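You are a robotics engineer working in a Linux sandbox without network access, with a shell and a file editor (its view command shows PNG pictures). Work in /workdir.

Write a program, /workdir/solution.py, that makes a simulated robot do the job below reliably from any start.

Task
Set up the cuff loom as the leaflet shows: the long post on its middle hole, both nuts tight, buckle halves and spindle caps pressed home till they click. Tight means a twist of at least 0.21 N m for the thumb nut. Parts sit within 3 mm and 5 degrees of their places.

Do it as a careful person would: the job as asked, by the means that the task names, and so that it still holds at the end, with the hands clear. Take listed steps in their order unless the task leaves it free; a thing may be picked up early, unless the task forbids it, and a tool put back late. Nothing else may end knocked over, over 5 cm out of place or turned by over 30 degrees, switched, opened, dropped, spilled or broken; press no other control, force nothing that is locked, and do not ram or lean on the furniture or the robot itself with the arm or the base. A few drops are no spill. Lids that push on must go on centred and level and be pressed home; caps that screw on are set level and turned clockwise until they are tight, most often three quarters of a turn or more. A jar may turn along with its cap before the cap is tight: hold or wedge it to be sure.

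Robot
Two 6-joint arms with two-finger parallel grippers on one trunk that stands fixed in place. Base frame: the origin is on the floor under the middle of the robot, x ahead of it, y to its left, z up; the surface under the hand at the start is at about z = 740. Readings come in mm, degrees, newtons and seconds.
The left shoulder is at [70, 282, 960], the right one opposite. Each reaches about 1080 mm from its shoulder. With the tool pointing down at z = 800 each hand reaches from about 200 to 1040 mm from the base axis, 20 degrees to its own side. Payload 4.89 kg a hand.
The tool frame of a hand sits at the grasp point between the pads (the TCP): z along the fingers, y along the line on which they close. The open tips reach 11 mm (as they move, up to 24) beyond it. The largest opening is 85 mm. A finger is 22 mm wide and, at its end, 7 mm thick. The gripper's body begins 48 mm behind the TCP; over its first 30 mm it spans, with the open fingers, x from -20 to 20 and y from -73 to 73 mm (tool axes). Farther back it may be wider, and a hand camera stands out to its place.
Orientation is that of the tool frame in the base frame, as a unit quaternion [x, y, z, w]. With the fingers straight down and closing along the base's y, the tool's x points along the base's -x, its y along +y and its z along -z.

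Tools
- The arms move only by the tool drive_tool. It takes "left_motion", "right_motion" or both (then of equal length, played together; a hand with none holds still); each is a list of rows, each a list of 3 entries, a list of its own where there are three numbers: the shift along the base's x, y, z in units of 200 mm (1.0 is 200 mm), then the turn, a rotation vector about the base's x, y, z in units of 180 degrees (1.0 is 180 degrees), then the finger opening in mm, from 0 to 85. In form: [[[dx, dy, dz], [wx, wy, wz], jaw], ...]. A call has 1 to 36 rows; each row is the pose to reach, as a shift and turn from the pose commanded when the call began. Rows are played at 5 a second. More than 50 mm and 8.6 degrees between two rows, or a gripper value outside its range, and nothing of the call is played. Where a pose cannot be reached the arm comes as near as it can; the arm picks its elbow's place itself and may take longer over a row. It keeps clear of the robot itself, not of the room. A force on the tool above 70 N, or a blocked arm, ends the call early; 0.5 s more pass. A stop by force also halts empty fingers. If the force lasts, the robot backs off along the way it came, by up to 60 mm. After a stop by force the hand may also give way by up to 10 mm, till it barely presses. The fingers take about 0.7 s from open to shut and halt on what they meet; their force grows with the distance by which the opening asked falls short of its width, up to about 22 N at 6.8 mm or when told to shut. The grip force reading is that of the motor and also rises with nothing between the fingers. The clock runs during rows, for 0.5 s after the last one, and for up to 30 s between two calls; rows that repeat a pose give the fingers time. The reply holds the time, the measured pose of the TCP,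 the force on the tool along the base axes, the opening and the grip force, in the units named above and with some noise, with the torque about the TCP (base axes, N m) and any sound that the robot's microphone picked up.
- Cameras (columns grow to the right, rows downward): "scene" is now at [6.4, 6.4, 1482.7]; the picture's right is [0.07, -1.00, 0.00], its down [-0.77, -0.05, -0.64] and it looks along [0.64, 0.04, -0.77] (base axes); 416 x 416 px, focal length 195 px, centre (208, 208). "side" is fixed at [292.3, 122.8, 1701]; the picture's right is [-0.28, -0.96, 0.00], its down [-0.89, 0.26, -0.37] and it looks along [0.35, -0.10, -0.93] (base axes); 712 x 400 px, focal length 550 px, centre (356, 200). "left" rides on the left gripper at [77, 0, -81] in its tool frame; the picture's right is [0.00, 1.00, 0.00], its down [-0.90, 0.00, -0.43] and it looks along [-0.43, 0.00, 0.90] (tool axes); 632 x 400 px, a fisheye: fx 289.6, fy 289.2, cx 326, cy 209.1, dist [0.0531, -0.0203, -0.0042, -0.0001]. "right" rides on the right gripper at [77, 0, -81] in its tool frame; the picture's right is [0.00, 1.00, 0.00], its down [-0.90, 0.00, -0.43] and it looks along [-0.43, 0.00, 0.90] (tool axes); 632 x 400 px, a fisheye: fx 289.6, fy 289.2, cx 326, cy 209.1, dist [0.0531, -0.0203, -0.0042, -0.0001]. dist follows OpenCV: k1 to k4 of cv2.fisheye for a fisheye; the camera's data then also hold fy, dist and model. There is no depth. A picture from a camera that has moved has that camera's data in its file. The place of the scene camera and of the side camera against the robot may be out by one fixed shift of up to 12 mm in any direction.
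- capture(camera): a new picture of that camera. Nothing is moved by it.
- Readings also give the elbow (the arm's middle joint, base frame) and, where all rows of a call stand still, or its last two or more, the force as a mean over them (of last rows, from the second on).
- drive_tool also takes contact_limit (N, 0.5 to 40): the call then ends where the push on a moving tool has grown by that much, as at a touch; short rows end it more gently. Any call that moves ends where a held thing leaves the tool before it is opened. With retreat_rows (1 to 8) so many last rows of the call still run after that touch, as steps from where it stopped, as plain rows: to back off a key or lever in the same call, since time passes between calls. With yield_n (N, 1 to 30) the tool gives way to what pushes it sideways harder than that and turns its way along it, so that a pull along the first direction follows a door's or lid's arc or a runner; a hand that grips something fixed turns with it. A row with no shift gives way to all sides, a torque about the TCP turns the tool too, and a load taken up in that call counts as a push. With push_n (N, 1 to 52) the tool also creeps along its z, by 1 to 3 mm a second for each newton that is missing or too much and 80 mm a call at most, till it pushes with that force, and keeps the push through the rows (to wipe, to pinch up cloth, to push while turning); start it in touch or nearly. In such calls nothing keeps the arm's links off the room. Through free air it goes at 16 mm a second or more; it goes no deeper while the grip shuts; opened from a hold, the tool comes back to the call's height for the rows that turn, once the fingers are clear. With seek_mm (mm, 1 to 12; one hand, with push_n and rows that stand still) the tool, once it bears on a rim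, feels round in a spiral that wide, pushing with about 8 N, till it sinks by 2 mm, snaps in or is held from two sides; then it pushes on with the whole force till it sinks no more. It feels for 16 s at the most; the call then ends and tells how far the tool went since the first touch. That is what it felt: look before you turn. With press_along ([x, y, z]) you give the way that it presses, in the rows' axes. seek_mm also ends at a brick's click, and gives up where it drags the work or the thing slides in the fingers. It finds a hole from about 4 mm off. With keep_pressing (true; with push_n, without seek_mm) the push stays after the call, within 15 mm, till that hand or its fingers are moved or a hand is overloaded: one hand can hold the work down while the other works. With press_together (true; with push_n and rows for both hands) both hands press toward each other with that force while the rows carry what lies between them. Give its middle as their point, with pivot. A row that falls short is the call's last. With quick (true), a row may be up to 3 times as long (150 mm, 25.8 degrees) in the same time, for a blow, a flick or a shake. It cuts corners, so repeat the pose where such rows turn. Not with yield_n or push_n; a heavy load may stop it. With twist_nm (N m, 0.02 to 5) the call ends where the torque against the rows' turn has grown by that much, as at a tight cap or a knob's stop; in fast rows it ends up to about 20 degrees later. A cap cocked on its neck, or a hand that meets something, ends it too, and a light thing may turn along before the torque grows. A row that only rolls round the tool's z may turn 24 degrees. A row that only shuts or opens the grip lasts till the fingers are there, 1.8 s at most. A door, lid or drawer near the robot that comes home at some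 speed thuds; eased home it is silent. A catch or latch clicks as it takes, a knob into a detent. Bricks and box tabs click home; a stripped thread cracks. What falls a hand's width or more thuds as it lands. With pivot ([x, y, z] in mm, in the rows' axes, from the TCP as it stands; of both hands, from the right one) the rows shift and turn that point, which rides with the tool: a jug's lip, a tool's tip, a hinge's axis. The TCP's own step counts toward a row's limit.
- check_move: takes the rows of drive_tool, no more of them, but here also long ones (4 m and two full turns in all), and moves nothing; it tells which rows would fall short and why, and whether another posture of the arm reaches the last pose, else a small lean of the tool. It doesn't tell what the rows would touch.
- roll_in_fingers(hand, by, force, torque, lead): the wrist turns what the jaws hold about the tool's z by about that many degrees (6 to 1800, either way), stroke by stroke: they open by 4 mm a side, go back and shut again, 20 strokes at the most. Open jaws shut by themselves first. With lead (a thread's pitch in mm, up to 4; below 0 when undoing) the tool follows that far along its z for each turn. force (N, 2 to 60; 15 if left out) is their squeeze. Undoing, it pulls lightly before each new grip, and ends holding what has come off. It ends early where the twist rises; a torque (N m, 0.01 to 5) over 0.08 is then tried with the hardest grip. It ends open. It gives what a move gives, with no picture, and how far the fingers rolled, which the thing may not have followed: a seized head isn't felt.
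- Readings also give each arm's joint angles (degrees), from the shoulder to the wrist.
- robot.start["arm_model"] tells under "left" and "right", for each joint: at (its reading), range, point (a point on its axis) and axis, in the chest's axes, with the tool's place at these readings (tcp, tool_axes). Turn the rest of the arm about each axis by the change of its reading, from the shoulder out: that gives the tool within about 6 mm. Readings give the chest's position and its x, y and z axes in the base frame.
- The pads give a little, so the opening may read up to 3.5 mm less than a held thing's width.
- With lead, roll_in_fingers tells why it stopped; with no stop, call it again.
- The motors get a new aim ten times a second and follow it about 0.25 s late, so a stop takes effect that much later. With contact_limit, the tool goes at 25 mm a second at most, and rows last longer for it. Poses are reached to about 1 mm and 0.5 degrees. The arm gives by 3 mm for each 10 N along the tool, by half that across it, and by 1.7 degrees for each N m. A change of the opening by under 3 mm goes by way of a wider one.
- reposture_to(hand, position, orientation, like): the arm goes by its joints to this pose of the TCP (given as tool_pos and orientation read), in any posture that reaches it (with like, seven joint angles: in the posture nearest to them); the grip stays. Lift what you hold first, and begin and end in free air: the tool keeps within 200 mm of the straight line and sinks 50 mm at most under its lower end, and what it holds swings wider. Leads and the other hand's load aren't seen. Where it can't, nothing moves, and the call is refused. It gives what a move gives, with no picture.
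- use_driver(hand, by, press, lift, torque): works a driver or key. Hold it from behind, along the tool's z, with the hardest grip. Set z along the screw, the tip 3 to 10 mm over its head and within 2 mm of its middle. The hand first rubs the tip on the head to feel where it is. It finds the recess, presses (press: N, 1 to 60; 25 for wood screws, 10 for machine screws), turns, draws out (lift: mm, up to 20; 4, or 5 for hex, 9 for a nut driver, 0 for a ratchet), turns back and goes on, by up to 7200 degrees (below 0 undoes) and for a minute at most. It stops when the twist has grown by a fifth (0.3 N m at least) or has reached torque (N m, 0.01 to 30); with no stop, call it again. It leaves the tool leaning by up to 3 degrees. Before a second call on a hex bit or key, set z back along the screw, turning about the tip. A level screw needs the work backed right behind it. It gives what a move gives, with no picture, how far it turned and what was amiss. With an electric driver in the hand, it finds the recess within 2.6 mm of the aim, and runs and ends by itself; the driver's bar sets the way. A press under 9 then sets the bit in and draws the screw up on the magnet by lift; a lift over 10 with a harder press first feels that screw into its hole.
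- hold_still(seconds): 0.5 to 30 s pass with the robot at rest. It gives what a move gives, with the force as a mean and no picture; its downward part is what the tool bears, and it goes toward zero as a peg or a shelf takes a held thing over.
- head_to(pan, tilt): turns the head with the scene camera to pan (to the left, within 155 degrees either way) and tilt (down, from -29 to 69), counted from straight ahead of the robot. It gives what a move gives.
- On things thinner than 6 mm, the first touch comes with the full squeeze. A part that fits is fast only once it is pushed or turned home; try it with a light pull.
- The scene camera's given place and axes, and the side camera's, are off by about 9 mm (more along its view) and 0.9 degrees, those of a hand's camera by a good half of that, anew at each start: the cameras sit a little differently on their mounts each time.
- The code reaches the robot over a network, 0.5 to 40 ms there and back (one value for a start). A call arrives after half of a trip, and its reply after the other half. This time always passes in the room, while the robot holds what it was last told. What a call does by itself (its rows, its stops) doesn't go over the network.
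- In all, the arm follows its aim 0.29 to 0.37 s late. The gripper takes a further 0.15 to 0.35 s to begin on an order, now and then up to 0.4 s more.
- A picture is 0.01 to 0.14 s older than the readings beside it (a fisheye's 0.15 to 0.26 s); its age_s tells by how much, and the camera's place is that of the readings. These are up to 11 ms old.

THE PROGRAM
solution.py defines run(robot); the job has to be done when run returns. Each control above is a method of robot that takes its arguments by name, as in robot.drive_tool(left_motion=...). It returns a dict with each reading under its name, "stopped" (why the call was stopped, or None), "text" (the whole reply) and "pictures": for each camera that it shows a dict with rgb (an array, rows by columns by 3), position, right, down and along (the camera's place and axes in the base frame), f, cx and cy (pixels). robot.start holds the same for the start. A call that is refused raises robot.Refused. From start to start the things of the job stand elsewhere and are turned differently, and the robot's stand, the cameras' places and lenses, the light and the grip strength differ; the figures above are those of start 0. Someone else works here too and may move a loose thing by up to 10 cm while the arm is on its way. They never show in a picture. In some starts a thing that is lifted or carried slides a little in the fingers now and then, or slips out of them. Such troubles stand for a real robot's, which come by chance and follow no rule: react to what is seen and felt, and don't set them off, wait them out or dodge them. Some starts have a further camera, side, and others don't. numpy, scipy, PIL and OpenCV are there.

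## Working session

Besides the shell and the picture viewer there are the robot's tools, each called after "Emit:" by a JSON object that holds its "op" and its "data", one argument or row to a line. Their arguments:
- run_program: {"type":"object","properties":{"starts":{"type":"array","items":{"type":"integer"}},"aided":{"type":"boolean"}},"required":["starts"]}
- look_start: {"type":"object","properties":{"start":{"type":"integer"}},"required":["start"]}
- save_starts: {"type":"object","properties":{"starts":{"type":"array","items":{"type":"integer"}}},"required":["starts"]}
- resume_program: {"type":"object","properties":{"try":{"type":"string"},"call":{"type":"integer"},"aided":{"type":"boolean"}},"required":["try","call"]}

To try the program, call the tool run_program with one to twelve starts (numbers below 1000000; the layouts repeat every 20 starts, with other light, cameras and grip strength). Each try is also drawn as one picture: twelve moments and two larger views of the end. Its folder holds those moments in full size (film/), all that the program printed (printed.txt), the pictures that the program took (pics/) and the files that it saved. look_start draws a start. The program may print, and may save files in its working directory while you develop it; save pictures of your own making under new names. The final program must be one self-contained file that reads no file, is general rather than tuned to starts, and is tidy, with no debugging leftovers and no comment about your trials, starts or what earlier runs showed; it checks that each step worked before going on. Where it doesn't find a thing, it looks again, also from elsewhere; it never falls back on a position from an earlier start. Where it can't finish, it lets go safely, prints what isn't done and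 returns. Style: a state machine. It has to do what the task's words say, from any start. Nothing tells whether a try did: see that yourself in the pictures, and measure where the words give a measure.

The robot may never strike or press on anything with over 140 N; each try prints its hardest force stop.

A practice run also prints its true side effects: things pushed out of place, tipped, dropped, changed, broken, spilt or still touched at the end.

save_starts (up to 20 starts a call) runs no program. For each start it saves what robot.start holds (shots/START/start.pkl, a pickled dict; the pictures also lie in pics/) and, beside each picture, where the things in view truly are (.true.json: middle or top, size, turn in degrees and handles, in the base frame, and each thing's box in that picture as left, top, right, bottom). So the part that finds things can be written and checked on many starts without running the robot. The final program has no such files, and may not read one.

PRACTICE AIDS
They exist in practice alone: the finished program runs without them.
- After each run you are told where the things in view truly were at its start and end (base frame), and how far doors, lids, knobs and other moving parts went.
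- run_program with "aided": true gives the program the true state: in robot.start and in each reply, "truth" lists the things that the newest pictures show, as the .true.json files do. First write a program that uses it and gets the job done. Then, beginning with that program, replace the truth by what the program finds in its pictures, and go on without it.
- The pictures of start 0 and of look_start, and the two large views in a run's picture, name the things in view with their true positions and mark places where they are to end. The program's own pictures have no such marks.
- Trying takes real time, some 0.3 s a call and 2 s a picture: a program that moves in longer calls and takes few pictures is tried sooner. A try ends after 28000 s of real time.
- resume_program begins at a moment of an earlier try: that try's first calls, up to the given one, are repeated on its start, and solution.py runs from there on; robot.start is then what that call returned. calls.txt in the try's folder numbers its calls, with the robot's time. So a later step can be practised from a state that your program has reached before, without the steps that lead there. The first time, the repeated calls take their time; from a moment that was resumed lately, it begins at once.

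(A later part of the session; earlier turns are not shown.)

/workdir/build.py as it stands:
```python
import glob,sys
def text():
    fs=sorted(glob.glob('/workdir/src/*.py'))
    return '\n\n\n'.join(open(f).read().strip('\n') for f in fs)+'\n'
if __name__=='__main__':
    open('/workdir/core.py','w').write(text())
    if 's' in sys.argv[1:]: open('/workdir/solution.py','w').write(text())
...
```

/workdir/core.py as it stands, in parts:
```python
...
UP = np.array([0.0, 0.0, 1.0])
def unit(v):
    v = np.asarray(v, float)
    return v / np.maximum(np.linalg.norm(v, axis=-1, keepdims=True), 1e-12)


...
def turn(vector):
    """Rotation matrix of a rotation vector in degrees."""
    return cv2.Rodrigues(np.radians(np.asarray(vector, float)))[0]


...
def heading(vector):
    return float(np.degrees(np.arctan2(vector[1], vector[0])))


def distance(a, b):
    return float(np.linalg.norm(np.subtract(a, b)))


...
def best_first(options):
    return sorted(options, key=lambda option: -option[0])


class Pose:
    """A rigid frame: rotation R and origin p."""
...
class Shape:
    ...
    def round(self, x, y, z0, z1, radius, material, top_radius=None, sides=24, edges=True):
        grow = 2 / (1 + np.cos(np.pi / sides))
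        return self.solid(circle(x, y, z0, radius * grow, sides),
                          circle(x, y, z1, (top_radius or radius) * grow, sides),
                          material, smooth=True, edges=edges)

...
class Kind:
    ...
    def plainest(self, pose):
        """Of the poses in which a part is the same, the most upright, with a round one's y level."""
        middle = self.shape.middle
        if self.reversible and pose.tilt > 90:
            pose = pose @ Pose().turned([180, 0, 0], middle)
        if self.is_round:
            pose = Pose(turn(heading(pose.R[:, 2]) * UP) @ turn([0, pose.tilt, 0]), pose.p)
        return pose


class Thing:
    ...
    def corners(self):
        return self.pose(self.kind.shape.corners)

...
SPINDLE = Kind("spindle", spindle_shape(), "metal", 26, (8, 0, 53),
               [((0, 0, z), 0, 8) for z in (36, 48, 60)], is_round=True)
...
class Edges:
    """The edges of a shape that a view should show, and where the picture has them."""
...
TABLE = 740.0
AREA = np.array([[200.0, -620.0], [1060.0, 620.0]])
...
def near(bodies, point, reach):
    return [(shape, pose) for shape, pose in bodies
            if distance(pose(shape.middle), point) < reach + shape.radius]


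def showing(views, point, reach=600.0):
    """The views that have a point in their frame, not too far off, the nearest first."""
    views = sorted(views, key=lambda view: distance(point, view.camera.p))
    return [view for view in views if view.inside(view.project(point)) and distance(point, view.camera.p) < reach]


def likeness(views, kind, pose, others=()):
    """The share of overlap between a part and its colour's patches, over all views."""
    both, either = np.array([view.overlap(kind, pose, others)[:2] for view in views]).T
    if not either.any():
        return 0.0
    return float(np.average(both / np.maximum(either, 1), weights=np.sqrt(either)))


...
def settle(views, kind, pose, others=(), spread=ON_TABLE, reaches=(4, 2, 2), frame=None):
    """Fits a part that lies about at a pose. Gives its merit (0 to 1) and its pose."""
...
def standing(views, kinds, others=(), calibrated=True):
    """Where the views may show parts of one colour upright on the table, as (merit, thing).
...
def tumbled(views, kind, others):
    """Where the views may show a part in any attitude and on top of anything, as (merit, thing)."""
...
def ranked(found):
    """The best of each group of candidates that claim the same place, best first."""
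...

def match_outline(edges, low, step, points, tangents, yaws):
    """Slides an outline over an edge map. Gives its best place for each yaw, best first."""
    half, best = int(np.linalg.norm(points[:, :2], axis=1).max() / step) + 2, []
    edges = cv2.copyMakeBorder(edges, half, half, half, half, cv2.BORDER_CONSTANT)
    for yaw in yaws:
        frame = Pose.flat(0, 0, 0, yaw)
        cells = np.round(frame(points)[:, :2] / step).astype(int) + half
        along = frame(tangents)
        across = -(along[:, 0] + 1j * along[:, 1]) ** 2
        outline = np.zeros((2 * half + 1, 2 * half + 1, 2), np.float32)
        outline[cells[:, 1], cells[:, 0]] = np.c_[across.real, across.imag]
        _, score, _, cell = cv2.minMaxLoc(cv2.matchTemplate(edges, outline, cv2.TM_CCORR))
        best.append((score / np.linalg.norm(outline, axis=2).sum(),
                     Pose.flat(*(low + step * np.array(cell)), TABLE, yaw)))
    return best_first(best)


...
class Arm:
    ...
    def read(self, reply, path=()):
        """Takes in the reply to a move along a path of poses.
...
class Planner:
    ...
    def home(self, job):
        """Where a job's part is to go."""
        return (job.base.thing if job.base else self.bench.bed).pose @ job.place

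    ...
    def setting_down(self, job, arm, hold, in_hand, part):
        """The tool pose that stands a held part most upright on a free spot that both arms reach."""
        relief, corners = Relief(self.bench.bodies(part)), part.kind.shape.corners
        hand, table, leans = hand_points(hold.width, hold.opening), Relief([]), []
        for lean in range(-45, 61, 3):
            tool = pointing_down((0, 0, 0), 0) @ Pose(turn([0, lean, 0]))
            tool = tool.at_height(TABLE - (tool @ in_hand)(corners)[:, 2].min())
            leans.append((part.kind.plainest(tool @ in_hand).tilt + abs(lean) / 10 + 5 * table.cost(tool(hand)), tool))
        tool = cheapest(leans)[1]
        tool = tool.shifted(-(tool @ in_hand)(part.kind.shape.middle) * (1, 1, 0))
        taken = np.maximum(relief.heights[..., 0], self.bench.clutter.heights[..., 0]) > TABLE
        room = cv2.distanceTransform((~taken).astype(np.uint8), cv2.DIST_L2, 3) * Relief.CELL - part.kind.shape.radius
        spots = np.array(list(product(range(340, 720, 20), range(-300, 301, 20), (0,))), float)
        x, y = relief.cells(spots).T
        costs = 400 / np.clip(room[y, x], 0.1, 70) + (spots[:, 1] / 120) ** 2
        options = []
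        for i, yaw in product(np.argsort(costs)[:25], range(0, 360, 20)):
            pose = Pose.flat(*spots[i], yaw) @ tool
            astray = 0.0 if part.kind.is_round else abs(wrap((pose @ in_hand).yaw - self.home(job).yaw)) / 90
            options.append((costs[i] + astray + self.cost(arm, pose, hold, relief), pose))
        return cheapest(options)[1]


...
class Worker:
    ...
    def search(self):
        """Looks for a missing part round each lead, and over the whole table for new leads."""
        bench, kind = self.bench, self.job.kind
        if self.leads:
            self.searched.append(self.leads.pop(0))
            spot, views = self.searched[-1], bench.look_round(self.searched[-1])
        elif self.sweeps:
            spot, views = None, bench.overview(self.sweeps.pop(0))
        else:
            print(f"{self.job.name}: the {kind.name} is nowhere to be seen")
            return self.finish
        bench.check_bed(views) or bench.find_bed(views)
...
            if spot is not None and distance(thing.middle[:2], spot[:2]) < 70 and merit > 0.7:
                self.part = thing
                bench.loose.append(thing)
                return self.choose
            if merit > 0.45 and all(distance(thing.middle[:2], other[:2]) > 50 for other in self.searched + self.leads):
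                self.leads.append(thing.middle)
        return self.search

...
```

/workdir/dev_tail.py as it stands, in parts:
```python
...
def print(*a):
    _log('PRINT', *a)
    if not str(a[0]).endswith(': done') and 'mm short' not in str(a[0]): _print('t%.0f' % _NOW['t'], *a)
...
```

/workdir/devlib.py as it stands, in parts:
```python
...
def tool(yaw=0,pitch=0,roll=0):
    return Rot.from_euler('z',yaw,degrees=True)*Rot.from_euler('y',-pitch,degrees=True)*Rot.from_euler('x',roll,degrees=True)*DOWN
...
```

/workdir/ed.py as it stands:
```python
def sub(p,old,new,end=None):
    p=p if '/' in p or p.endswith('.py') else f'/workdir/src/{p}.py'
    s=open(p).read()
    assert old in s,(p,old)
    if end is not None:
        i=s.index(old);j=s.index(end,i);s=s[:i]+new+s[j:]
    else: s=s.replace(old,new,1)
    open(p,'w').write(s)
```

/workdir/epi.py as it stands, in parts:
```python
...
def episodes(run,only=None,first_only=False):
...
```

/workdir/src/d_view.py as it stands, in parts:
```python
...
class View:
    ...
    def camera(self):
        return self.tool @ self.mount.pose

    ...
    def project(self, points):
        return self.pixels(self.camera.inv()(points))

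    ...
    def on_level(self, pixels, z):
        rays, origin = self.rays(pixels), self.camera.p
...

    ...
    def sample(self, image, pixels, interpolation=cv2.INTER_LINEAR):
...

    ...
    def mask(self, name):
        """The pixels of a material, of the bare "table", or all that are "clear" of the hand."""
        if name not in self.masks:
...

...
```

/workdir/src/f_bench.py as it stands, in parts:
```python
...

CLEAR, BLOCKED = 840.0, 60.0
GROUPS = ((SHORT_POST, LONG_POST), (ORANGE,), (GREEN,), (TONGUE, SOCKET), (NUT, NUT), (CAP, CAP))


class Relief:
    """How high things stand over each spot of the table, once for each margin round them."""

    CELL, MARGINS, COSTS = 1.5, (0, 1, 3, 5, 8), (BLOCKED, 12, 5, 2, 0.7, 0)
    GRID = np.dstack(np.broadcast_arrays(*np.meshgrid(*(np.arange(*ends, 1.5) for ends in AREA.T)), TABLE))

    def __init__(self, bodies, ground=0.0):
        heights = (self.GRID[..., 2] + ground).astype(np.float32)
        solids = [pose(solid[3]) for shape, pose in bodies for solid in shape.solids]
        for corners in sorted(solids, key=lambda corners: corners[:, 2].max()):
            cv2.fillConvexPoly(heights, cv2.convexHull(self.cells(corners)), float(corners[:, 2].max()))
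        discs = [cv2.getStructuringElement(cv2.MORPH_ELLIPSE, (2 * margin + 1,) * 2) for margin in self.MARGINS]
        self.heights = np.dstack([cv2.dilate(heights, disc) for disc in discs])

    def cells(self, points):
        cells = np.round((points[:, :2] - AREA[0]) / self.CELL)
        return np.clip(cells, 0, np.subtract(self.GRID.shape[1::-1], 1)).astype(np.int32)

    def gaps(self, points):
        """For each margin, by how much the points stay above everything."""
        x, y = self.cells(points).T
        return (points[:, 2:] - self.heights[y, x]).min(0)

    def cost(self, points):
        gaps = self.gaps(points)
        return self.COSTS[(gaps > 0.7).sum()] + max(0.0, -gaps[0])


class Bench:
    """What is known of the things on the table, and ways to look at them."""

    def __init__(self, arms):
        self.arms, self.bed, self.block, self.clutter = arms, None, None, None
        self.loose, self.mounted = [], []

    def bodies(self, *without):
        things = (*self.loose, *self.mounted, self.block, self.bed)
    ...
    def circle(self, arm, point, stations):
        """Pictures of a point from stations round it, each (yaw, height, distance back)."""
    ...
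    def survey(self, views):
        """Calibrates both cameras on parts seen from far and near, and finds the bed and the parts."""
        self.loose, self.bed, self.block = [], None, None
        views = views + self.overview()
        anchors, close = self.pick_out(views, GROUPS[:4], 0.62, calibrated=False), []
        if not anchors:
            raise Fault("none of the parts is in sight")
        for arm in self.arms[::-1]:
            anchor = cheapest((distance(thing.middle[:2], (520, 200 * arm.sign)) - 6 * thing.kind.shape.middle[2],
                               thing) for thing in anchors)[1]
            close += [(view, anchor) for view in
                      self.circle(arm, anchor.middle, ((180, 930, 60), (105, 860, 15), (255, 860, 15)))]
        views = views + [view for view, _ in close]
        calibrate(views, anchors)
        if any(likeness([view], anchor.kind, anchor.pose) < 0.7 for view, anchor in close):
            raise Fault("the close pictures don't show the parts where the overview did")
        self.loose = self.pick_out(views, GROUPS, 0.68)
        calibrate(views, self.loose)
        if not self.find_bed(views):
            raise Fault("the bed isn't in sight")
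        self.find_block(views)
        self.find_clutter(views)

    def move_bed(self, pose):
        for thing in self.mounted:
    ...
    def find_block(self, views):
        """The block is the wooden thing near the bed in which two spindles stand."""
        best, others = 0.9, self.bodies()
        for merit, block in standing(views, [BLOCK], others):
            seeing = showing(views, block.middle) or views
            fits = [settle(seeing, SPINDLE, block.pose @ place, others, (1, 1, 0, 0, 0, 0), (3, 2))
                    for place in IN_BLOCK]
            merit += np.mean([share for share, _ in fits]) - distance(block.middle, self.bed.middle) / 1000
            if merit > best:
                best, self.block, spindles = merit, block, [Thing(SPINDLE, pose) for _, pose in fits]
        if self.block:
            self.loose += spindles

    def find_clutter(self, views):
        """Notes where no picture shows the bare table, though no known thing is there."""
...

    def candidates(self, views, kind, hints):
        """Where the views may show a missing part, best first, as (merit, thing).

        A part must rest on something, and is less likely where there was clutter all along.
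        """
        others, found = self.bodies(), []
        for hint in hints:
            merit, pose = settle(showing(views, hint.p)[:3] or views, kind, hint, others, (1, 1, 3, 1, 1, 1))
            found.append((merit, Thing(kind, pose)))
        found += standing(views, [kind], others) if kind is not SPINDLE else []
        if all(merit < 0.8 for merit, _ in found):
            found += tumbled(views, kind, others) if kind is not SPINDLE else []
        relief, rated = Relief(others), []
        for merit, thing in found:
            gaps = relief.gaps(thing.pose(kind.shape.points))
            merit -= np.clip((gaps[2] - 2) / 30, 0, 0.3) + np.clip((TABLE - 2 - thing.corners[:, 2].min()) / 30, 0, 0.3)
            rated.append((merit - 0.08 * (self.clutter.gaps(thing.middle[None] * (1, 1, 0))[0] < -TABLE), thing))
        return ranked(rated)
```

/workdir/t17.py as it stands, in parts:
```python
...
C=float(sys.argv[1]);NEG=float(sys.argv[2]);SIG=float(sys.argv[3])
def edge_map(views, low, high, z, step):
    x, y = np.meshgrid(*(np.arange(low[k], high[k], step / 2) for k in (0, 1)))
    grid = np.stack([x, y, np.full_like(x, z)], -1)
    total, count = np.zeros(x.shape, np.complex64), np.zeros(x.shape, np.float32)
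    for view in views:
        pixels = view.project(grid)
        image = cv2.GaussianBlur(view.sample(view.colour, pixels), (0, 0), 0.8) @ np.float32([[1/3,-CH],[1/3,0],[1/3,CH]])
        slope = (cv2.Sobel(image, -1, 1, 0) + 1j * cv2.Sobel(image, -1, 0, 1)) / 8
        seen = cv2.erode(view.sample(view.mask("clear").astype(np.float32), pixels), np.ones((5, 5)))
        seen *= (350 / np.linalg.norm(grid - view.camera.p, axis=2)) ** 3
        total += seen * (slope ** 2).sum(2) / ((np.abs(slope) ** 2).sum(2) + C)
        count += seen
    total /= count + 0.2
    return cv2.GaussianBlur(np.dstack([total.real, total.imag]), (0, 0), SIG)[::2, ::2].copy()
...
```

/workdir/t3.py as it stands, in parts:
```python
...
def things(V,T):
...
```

```bash
cd /workdir && python3 - <<'EOF'
from ed import sub
sub('d_view3','def edge_map(','''def edge_map(views, low, high, z, step, faint=20.0):
    """The directions of the edges that the views show on a level, as doubled-angle vectors."""
    x, y = np.meshgrid(*(np.arange(low[k], high[k], step / 2) for k in (0, 1)))
    grid = np.stack([x, y, np.full_like(x, z)], -1)
    total, count = np.zeros(x.shape, np.complex64), np.zeros(x.shape, np.float32)
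    for view in views:
        pixels = view.project(grid)
        image = cv2.GaussianBlur(view.sample(view.colour, pixels), (0, 0), 0.8) @ LIGHT_AND_TINT
        slope = (cv2.Sobel(image, -1, 1, 0) + 1j * cv2.Sobel(image, -1, 0, 1)) / 8
        seen = cv2.erode(view.sample(view.mask("clear").astype(np.float32), pixels), np.ones((5, 5)))
        seen *= (350 / np.linalg.norm(grid - view.camera.p, axis=2)) ** 3
        total += seen * (slope ** 2).sum(2) / ((np.abs(slope) ** 2).sum(2) + faint)
        count += seen
    total /= count + 0.2
    return cv2.GaussianBlur(np.dstack([total.real, total.imag]), (0, 0), 2.0)[::2, ::2].copy()


''','def match_outline')
sub('d_view3','RESTS = ','LIGHT_AND_TINT = np.float32([[1 / 3, -2], [1 / 3, 0], [1 / 3, 2]])\nRESTS = ')
s=open('src/f_bench.py').read()
relief=s[s.index('class Relief:'):s.index('class Bench:')]
s=s.replace(relief,'').replace('CLEAR, BLOCKED = 840.0, 60.0\n','')
open('src/f_bench.py','w').write(s)
relief=relief.replace('''    def gaps(self, points):
        """For each margin, by how much the points stay above everything."""
        x, y = self.cells(points).T
        return (points[:, 2:] - self.heights[y, x]).min(0)
''','''    def under(self, points):
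        cells = self.cells(points)
        return self.heights[cells[..., 1], cells[..., 0]]

    def gaps(self, points):
        """For each margin, by how much the points stay above everything."""
        return (points[..., 2:] - self.under(points)).min(-2)
''').replace('points[:, :2] - AREA[0]','points[..., :2] - AREA[0]')
open('src/d_view4.py','w').write('''# ----------------------------------------------------------------------------- heights

CLEAR, BLOCKED = 840.0, 60.0


'''+relief+'''# ----------------------------------------------------------------------------- a dropped spindle

class SpindleFinder:
    """Finds a spindle, which has no colour of its own, by its outline in views of one spot."""

    REACH, MARGIN = 120, 80
    # One side of the outline: point (along the axis, across the line of sight, toward the eye),
    # tangent and weight. Edges that run on beyond the ends count against it.
    SIDE = np.array([(x, 4, 0, 1, 0, 0, 1) for x in (-34, -28, -13, -5, 3, 11, 19, 27, 34)]
                    + [(x, 1.5, 0, 0, 1, 0, 1.5) for x in (-37.5, 37.5)]
                    + [(x, 4, 0, 1, 0, 0, -1) for x in (-44, 44)]
                    + [(-21.5 + 2 * np.sign(z), 9 * y, 9 * z, 0, -z, y, 1.5)
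                       for y, z, _ in np.roll(circle(0, 0, 0, 1, 12), 2, 0)[:5].round(2)])
    OUTLINE = np.vstack([SIDE, SIDE * (1, -1, 1, 1, -1, 1, 1)])

    def __init__(self, views, spot, others):
        self.views, self.spot, self.others = views, spot, others
        self.low, self.relief = spot[:2] - self.REACH - self.MARGIN, Relief(others)
        self.maps, self.random = [self.new_edges(view) for view in views], np.random.default_rng(0)

    def new_edges(self, view):
        """The edges of grey things in a view, as cast on the table, without those of known things."""
        size = 2 * (self.REACH + self.MARGIN)
        edges = edge_map([view], self.low, self.low + size, TABLE, 1.0, faint=3.0)[:size, :size].copy()
        for shape, pose in near(self.others, self.spot, size / 2):
            for point in view.on_level(view.project(pose(Edges(view, shape, pose, 1).points)), TABLE):
                cv2.circle(edges, np.round(point[:2] - self.low).astype(int).tolist(), 3, (0, 0), -1)
        grid = np.dstack(np.broadcast_arrays(*np.meshgrid(*(self.low[:, None] + np.arange(size))), TABLE))
        colour = view.sample(view.colour, view.project(grid))
        grey = (np.ptp(colour, axis=2) < 0.22 * colour.max(2)) & (colour.max(2) > 65)
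        return edges @ (1, 1j) * cv2.dilate(grey.astype(np.uint8), np.ones((5, 5)))

    def best(self, middles, axes):
        """The one of these spindles whose outline the views bear out best, as (evidence, middle, axis)."""
        evidence = np.zeros(len(middles))
        for view, edges in zip(self.views, self.maps):
            eye = view.camera.p
            side = unit(np.cross(axes, middles - eye))
            frames = np.stack([axes, side, np.cross(axes, side)], 1)
            rays, tangents = (middles - eye)[:, None] + self.OUTLINE[:, :3] @ frames, self.OUTLINE[:, 3:6] @ frames
            slopes = rays[..., :2] / rays[..., 2:]
            x, y = np.clip(eye[:2] + slopes * (TABLE - eye[2]) - self.low + 0.5, 0, len(edges) - 1).astype(int).T
            along = (tangents[..., :2] - slopes * tangents[..., 2:]) @ (1, -1j)
            met = -(edges[y, x].T * along ** 2 / (np.abs(along) ** 2 + 1e-3)).real.reshape(len(middles), 2, -1)
            evidence += (0.7 * met.min(1) + 0.3 * met.mean(1)) @ self.SIDE[:, 6] / self.SIDE[:, 6].clip(0).sum()
        i = evidence.argmax()
        return evidence[i] / len(self.views), middles[i], axes[i]

    def resting(self, cell, upright):
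        """The best of many spindles that lie or stand at random on whatever is in a cell."""
        count = 300 if upright else 1200
        axes = unit(self.random.normal(size=(count, 3)) * (1, 1, 0.2) + 1000 * upright * UP)
        middles = self.spot + np.c_[cell + self.random.uniform(-10, 10, (count, 2)), np.zeros(count)]
        underside = middles[:, None] + np.linspace(-36, 36, 6)[:, None] * axes[:, None]
        underside[..., 2] -= (1.5,) if upright else (4, 9, 4, 4, 4, 4)
        return self.best(middles - self.relief.gaps(underside)[:, :1] * UP, axes)

    def refined(self, middle, axis):
        """Tries ever smaller changes, and between them slides and reversals along the axis."""
        for size in (0.5, 0, 1, 0, 1, 0.5, 0, 0.5, 0.25, 0.25):
            shifts, slides, turns = self.random.normal(size=(3, 300, 3)) * np.sign(np.arange(300))[:, None]
            middles = middle + size * shifts * (1, 1, 4) + (4 * size or 20) * slides[:, :1] * axis
            axes = unit(axis + size * turns * (0.05, 0.05, 0.15)) * (1 if size else np.copysign(1, turns[:, :1] + 1e-9))
            evidence, middle, axis = self.best(middles, axes)
        return evidence, Thing(SPINDLE, Pose(aligned(axis), middle - SPINDLE.shape.middle[2] * axis))

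    def candidates(self):
        """Spindles that rest on something, as (merit, thing)."""
        cells = product(range(-self.REACH, self.REACH + 1, 20), repeat=2)
        starts = best_first(self.resting(cell, upright) for cell, upright in product(cells, (0, 1)))
        found = []
        for evidence, thing in ranked(self.refined(*start[1:]) for start in starts[:30])[:10]:
            share, thing.pose = settle(self.views, SPINDLE, thing.pose, self.others, (3, 3, 3, 4, 4, 4), (3, 2, 2))
            if self.relief.gaps(thing.pose(SPINDLE.shape.points))[0] > -6:
                found.append((1.2 * evidence + 0.6 * share, Thing(SPINDLE, SPINDLE.plainest(thing.pose))))
        return found
''')
sub('b_geom','def distance(a, b):','''def aligned(axis):
    """The attitude with its z along an axis and its y level."""
    return turn([0, 0, heading(axis)]) @ turn([0, np.degrees(np.arccos(np.clip(axis[2], -1, 1))), 0])


def distance(a, b):''')
sub('c_shape4','pose = Pose(turn(heading(pose.R[:, 2]) * UP) @ turn([0, pose.tilt, 0]), pose.p)','pose = Pose(aligned(pose.R[:, 2]), pose.p)')
sub('f_bench','        self.find_clutter(views)\n','        self.find_clutter(views)\n        self.first = views, self.bodies()\n')
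sub('f_bench','self.arms, self.bed, self.block, self.clutter = arms, None, None, None','self.arms, self.bed, self.block, self.clutter, self.first = arms, None, None, None, None')
s=open('src/f_bench.py').read()
s=s[:s.index('    def candidates(')]+'''    def candidates(self, views, kind, spot, hints, was_seen):
        """Where views of a spot, or of the whole table, may show a missing part, as (merit, thing).

        It may be at one of the hinted poses. Elsewhere it must rest on something, and a part that
        was seen in the survey can't be a thing that has lain there since then.
        """
        others, found = self.bodies(), []
        for hint in hints:
            merit, pose = settle(showing(views, hint.p)[:3] or views, kind, hint, others, (1, 1, 3, 1, 1, 1))
            found.append((merit, Thing(kind, pose)))
        if kind is SPINDLE:
            new = SpindleFinder(views, spot, others).candidates() if spot is not None else []
        else:
            new = standing(views, [kind], others)
            new += tumbled(views, kind, others) if all(merit < 0.85 for merit, _ in found + new) else []
        relief, (first_views, first_bodies) = Relief(others), self.first
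        for merit, thing in new:
            afloat, sunk = relief.gaps(thing.pose(kind.shape.points))[2], TABLE - thing.corners[:, 2].min()
            merit -= np.clip((afloat - 2) / 30, 0, 0.3) + np.clip((sunk - 2) / 30, 0, 0.3)
            seeing = showing(first_views, thing.middle)[:3]
            if was_seen and seeing and kind is not SPINDLE:
                merit -= max(0.0, likeness(seeing, kind, thing.pose, near(first_bodies, thing.middle, 60)) - 0.2)
            found.append((merit - 0.06 * (self.clutter.under(thing.middle)[0] > TABLE), thing))
        return ranked(found)
'''
open('src/f_bench.py','w').write(s)
sub('i_work','        for merit, thing in bench.candidates(views, kind, [self.planner.home(self.job), *self.hints]):','''        if kind is SPINDLE and not bench.block and bench.find_block(views):
            return self.choose
        for merit, thing in bench.candidates(views, kind, spot, [self.planner.home(self.job), *self.hints], bool(self.hints)):''')
sub('f_bench','''            self.loose += spindles
''','''            self.loose += spindles
        return bool(self.block)
''')
sub('h_work','''        x, y = relief.cells(spots).T
''','''        x, y = relief.cells(spots).T
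''')
EOF
python3 build.py; cat > t18.py <<'EOF'
from epi import *
import sys
runs=[r for r in sys.argv[1].split(',')];only=sys.argv[2].split(',') if len(sys.argv)>2 and sys.argv[2] else None
for run in runs:
    for e in episodes(run,only,len(sys.argv)<4):
        t0=time.time();b=e['bench'];vs=e['views'];kind=e['job'].kind
        spot=vs[1].tool.p*(1,1,0)+(-20,0,850) if len(vs)==3 else None
        r=b.candidates(vs,kind,spot,[e['w'].planner.home(e['job'])],True)
        def f(m,t):
            tr=min(e['truth'],key=lambda x:distance(x['centre'],t.middle)) if e['truth'] else None
            d=distance(tr['centre'],t.middle) if tr else 999
            return '%.2f '%m+('d%.0f t%.0f/%d'%(d,t.pose.tilt,tr['tilt']) if d<40 else str(np.round(t.middle)))
        print(run[-2:],e['pics'][1],kind.name,'%.0fs'%(time.time()-t0),' | '.join(f(*x) for x in r[:3] if x[0]>0.3),flush=True)
EOF
(python3 t18.py 019_start48,019_start49,019_start50 > tmp/o1 2>&1 &  python3 t18.py 019_start51,019_start52,019_start53 > tmp/o2 2>&1; wait); cat tmp/o1 tmp/o2
```

```text
48 13 short post 10s 0.52 d23 t0/91
48 29 long post 13s 0.76 d8 t30/112 | 0.45 [523.  26. 808.] | 0.39 [566. -42. 771.]
48 36 thumb nut 0s 0.87 d1 t0/0
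48 43 thumb nut 7s 0.83 d2 t90/90 | 0.38 [ 653. -558.  743.]
48 50 thumb nut 6s 0.76 d2 t93/90 | 0.38 [ 640. -536.  752.]
48 55 thumb nut 8s 0.84 d1 t0/0
48 64 thumb nut 3s 0.84 d1 t0/0
48 71 buckle socket 6s 0.88 d1 t2/94
48 75 buckle socket 6s 0.89 d1 t1/94
48 79 buckle socket 5s 0.88 d1 t0/94
48 83 buckle socket 5s 0.89 d0 t2/94
48 87 buckle socket 5s 0.88 d0 t1/94
48 93 spindle 11s 0.84 d1 t112/112 | 0.48 [535.  73. 770.] | 0.35 [593.  48. 757.]
48 109 spindle 11s 0.91 d1 t0/0 | 0.37 [ 521. -210.  791.] | 0.36 [520. -72. 763.]
49 23 short post 9s 0.87 d1 t68/158
49 31 short post 1s 0.87 d1 t0/90
49 38 long post 9s 0.86 d0 t0/90
49 45 thumb nut 5s 0.89 d1 t180/180
49 52 thumb nut 8s 0.84 d1 t0/0 | 0.45 [ 751. -452.  748.]
49 59 buckle tongue 8s 0.84 d0 t7/97
49 64 buckle tongue 1s 0.90 d0 t0/90
49 71 buckle socket 8s 0.90 d1 t10/102
49 76 buckle socket 1s 0.93 d1 t0/90
49 83 spindle 13s 0.88 d1 t95/95 | 0.42 d24 t89/95 | 0.39 [694. 129. 761.]
49 99 spindle 10s 1.04 d1 t90/90 | 0.84 d0 t93/95 | 0.77 d23 t92/90
50 13 short post 11s 0.84 d0 t0/90 | 0.37 [441.  -2. 771.]
50 20 long post 1s 0.88 d1 t0/90
50 27 thumb nut 5s 0.82 d1 t20/180
50 31 thumb nut 4s 0.81 d1 t0/180
50 38 thumb nut 4s 0.90 [550. 248. 748.]
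50 45 thumb nut 0s 0.86 d1 t0/0
50 52 buckle tongue 1s 0.89 d1 t0/90
50 59 buckle socket 14s 0.73 d1 t90/83
50 64 buckle socket 1s 0.93 d0 t0/90
50 71 spindle 10s 0.87 d1 t0/0 | 0.38 [439. 203. 825.] | 0.34 [446.  77. 765.]
50 87 spindle 8s 0.75 d1 t95/96 | 0.42 [793.  71. 764.] | 0.37 [790. 124. 761.]
51 23 short post 11s 0.84 d1 t0/90
51 30 long post 10s 0.88 d0 t12/102
51 35 long post 9s 0.87 d1 t0/90
51 42 thumb nut 4s 0.58 d1 t0/180
51 52 thumb nut 0s 0.86 d1 t0/0
51 59 buckle tongue 6s 0.84 d2 t3/88
51 64 buckle tongue 1s 0.90 d0 t0/90
51 71 buckle socket 7s 0.90 d1 t2/93
51 78 spindle 9s 0.77 d3 t93/95 | 0.47 [ 858. -256.  777.] | 0.37 [ 837. -141.  772.]
51 94 spindle 9s 0.88 d1 t0/0 | 0.62 d5 t95/95 | 0.45 d24 t73/95
52 33 short post 9s 0.86 d2 t0/90 | 0.36 [532.   3. 771.]
52 40 long post 8s 0.88 d0 t9/90 | 0.44 [602.   8. 738.]
52 47 thumb nut 6s 0.83 d1 t0/180
52 55 thumb nut 1s 0.86 d1 t0/0 | 0.32 [ 751. -449.  748.]
52 62 buckle tongue 1s 0.90 d1 t0/91
52 67 buckle tongue 1s 0.92 d0 t0/90
52 74 buckle socket 15s 0.87 d1 t10/89
52 79 buckle socket 1s 0.89 d0 t0/90
52 84 buckle socket 1s 0.90 d0 t0/90
52 91 spindle 12s 0.99 d1 t75/74 | 0.38 d35 t91/74 | 0.35 [570. 143. 767.]
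52 107 spindle 9s 0.86 d1 t75/74 | 0.38 d27 t84/111
53 13 short post 10s 0.88 d1 t13/90
53 20 long post 16s 0.86 d0 t90/90
53 28 thumb nut 5s 0.83 d1 t0/180
53 35 thumb nut 6s 0.71 d1 t0/180
53 40 thumb nut 10s 0.80 d2 t27/180 | 0.39 [ 653. -558.  743.]
53 45 thumb nut 3s 0.87 [345.   1. 746.]
53 54 thumb nut 3s 0.88 d1 t176/180
53 62 buckle tongue 5s 0.86 d1 t16/105
53 67 buckle tongue 1s 0.93 d0 t0/90
53 74 spindle 10s 0.88 d1 t90/90 | 0.47 d24 t94/90 | 0.33 [588. 132. 763.]
53 90 spindle 9s 0.72 d1 t90/90 | 0.53 [527.  24. 765.] | 0.43 d24 t92/89
```

```bash
cd /workdir && wc -l src/*.py && cat build.py
```

```text
   12 src/a_head.py
  109 src/b_geom.py
  116 src/c_shape.py
  100 src/c_shape2.py
   34 src/c_shape3.py
   92 src/c_shape4.py
  155 src/d_view.py
  101 src/d_view2.py
  221 src/d_view3.py
  112 src/d_view4.py
  136 src/e_arm.py
  150 src/f_bench.py
   45 src/g_jobs.py
   66 src/h_work.py
  325 src/i_work.py
 1774 total
import glob,sys
def text():
    fs=sorted(glob.glob('/workdir/src/*.py'))
    return '\n\n\n'.join(open(f).read().strip('\n') for f in fs)+'\n'
if __name__=='__main__':
    open('/workdir/core.py','w').write(text())
    if 's' in sys.argv[1:]: open('/workdir/solution.py','w').write(text())
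    if 'd' in sys.argv[1:]: open('/workdir/solution.py','w').write(text()+'\n_MODE = %r; _ONLY = %r\n'%(sys.argv[2:],[a[5:] for a in sys.argv if a.startswith('only=')])+open('/workdir/dev_tail.py').read())
```

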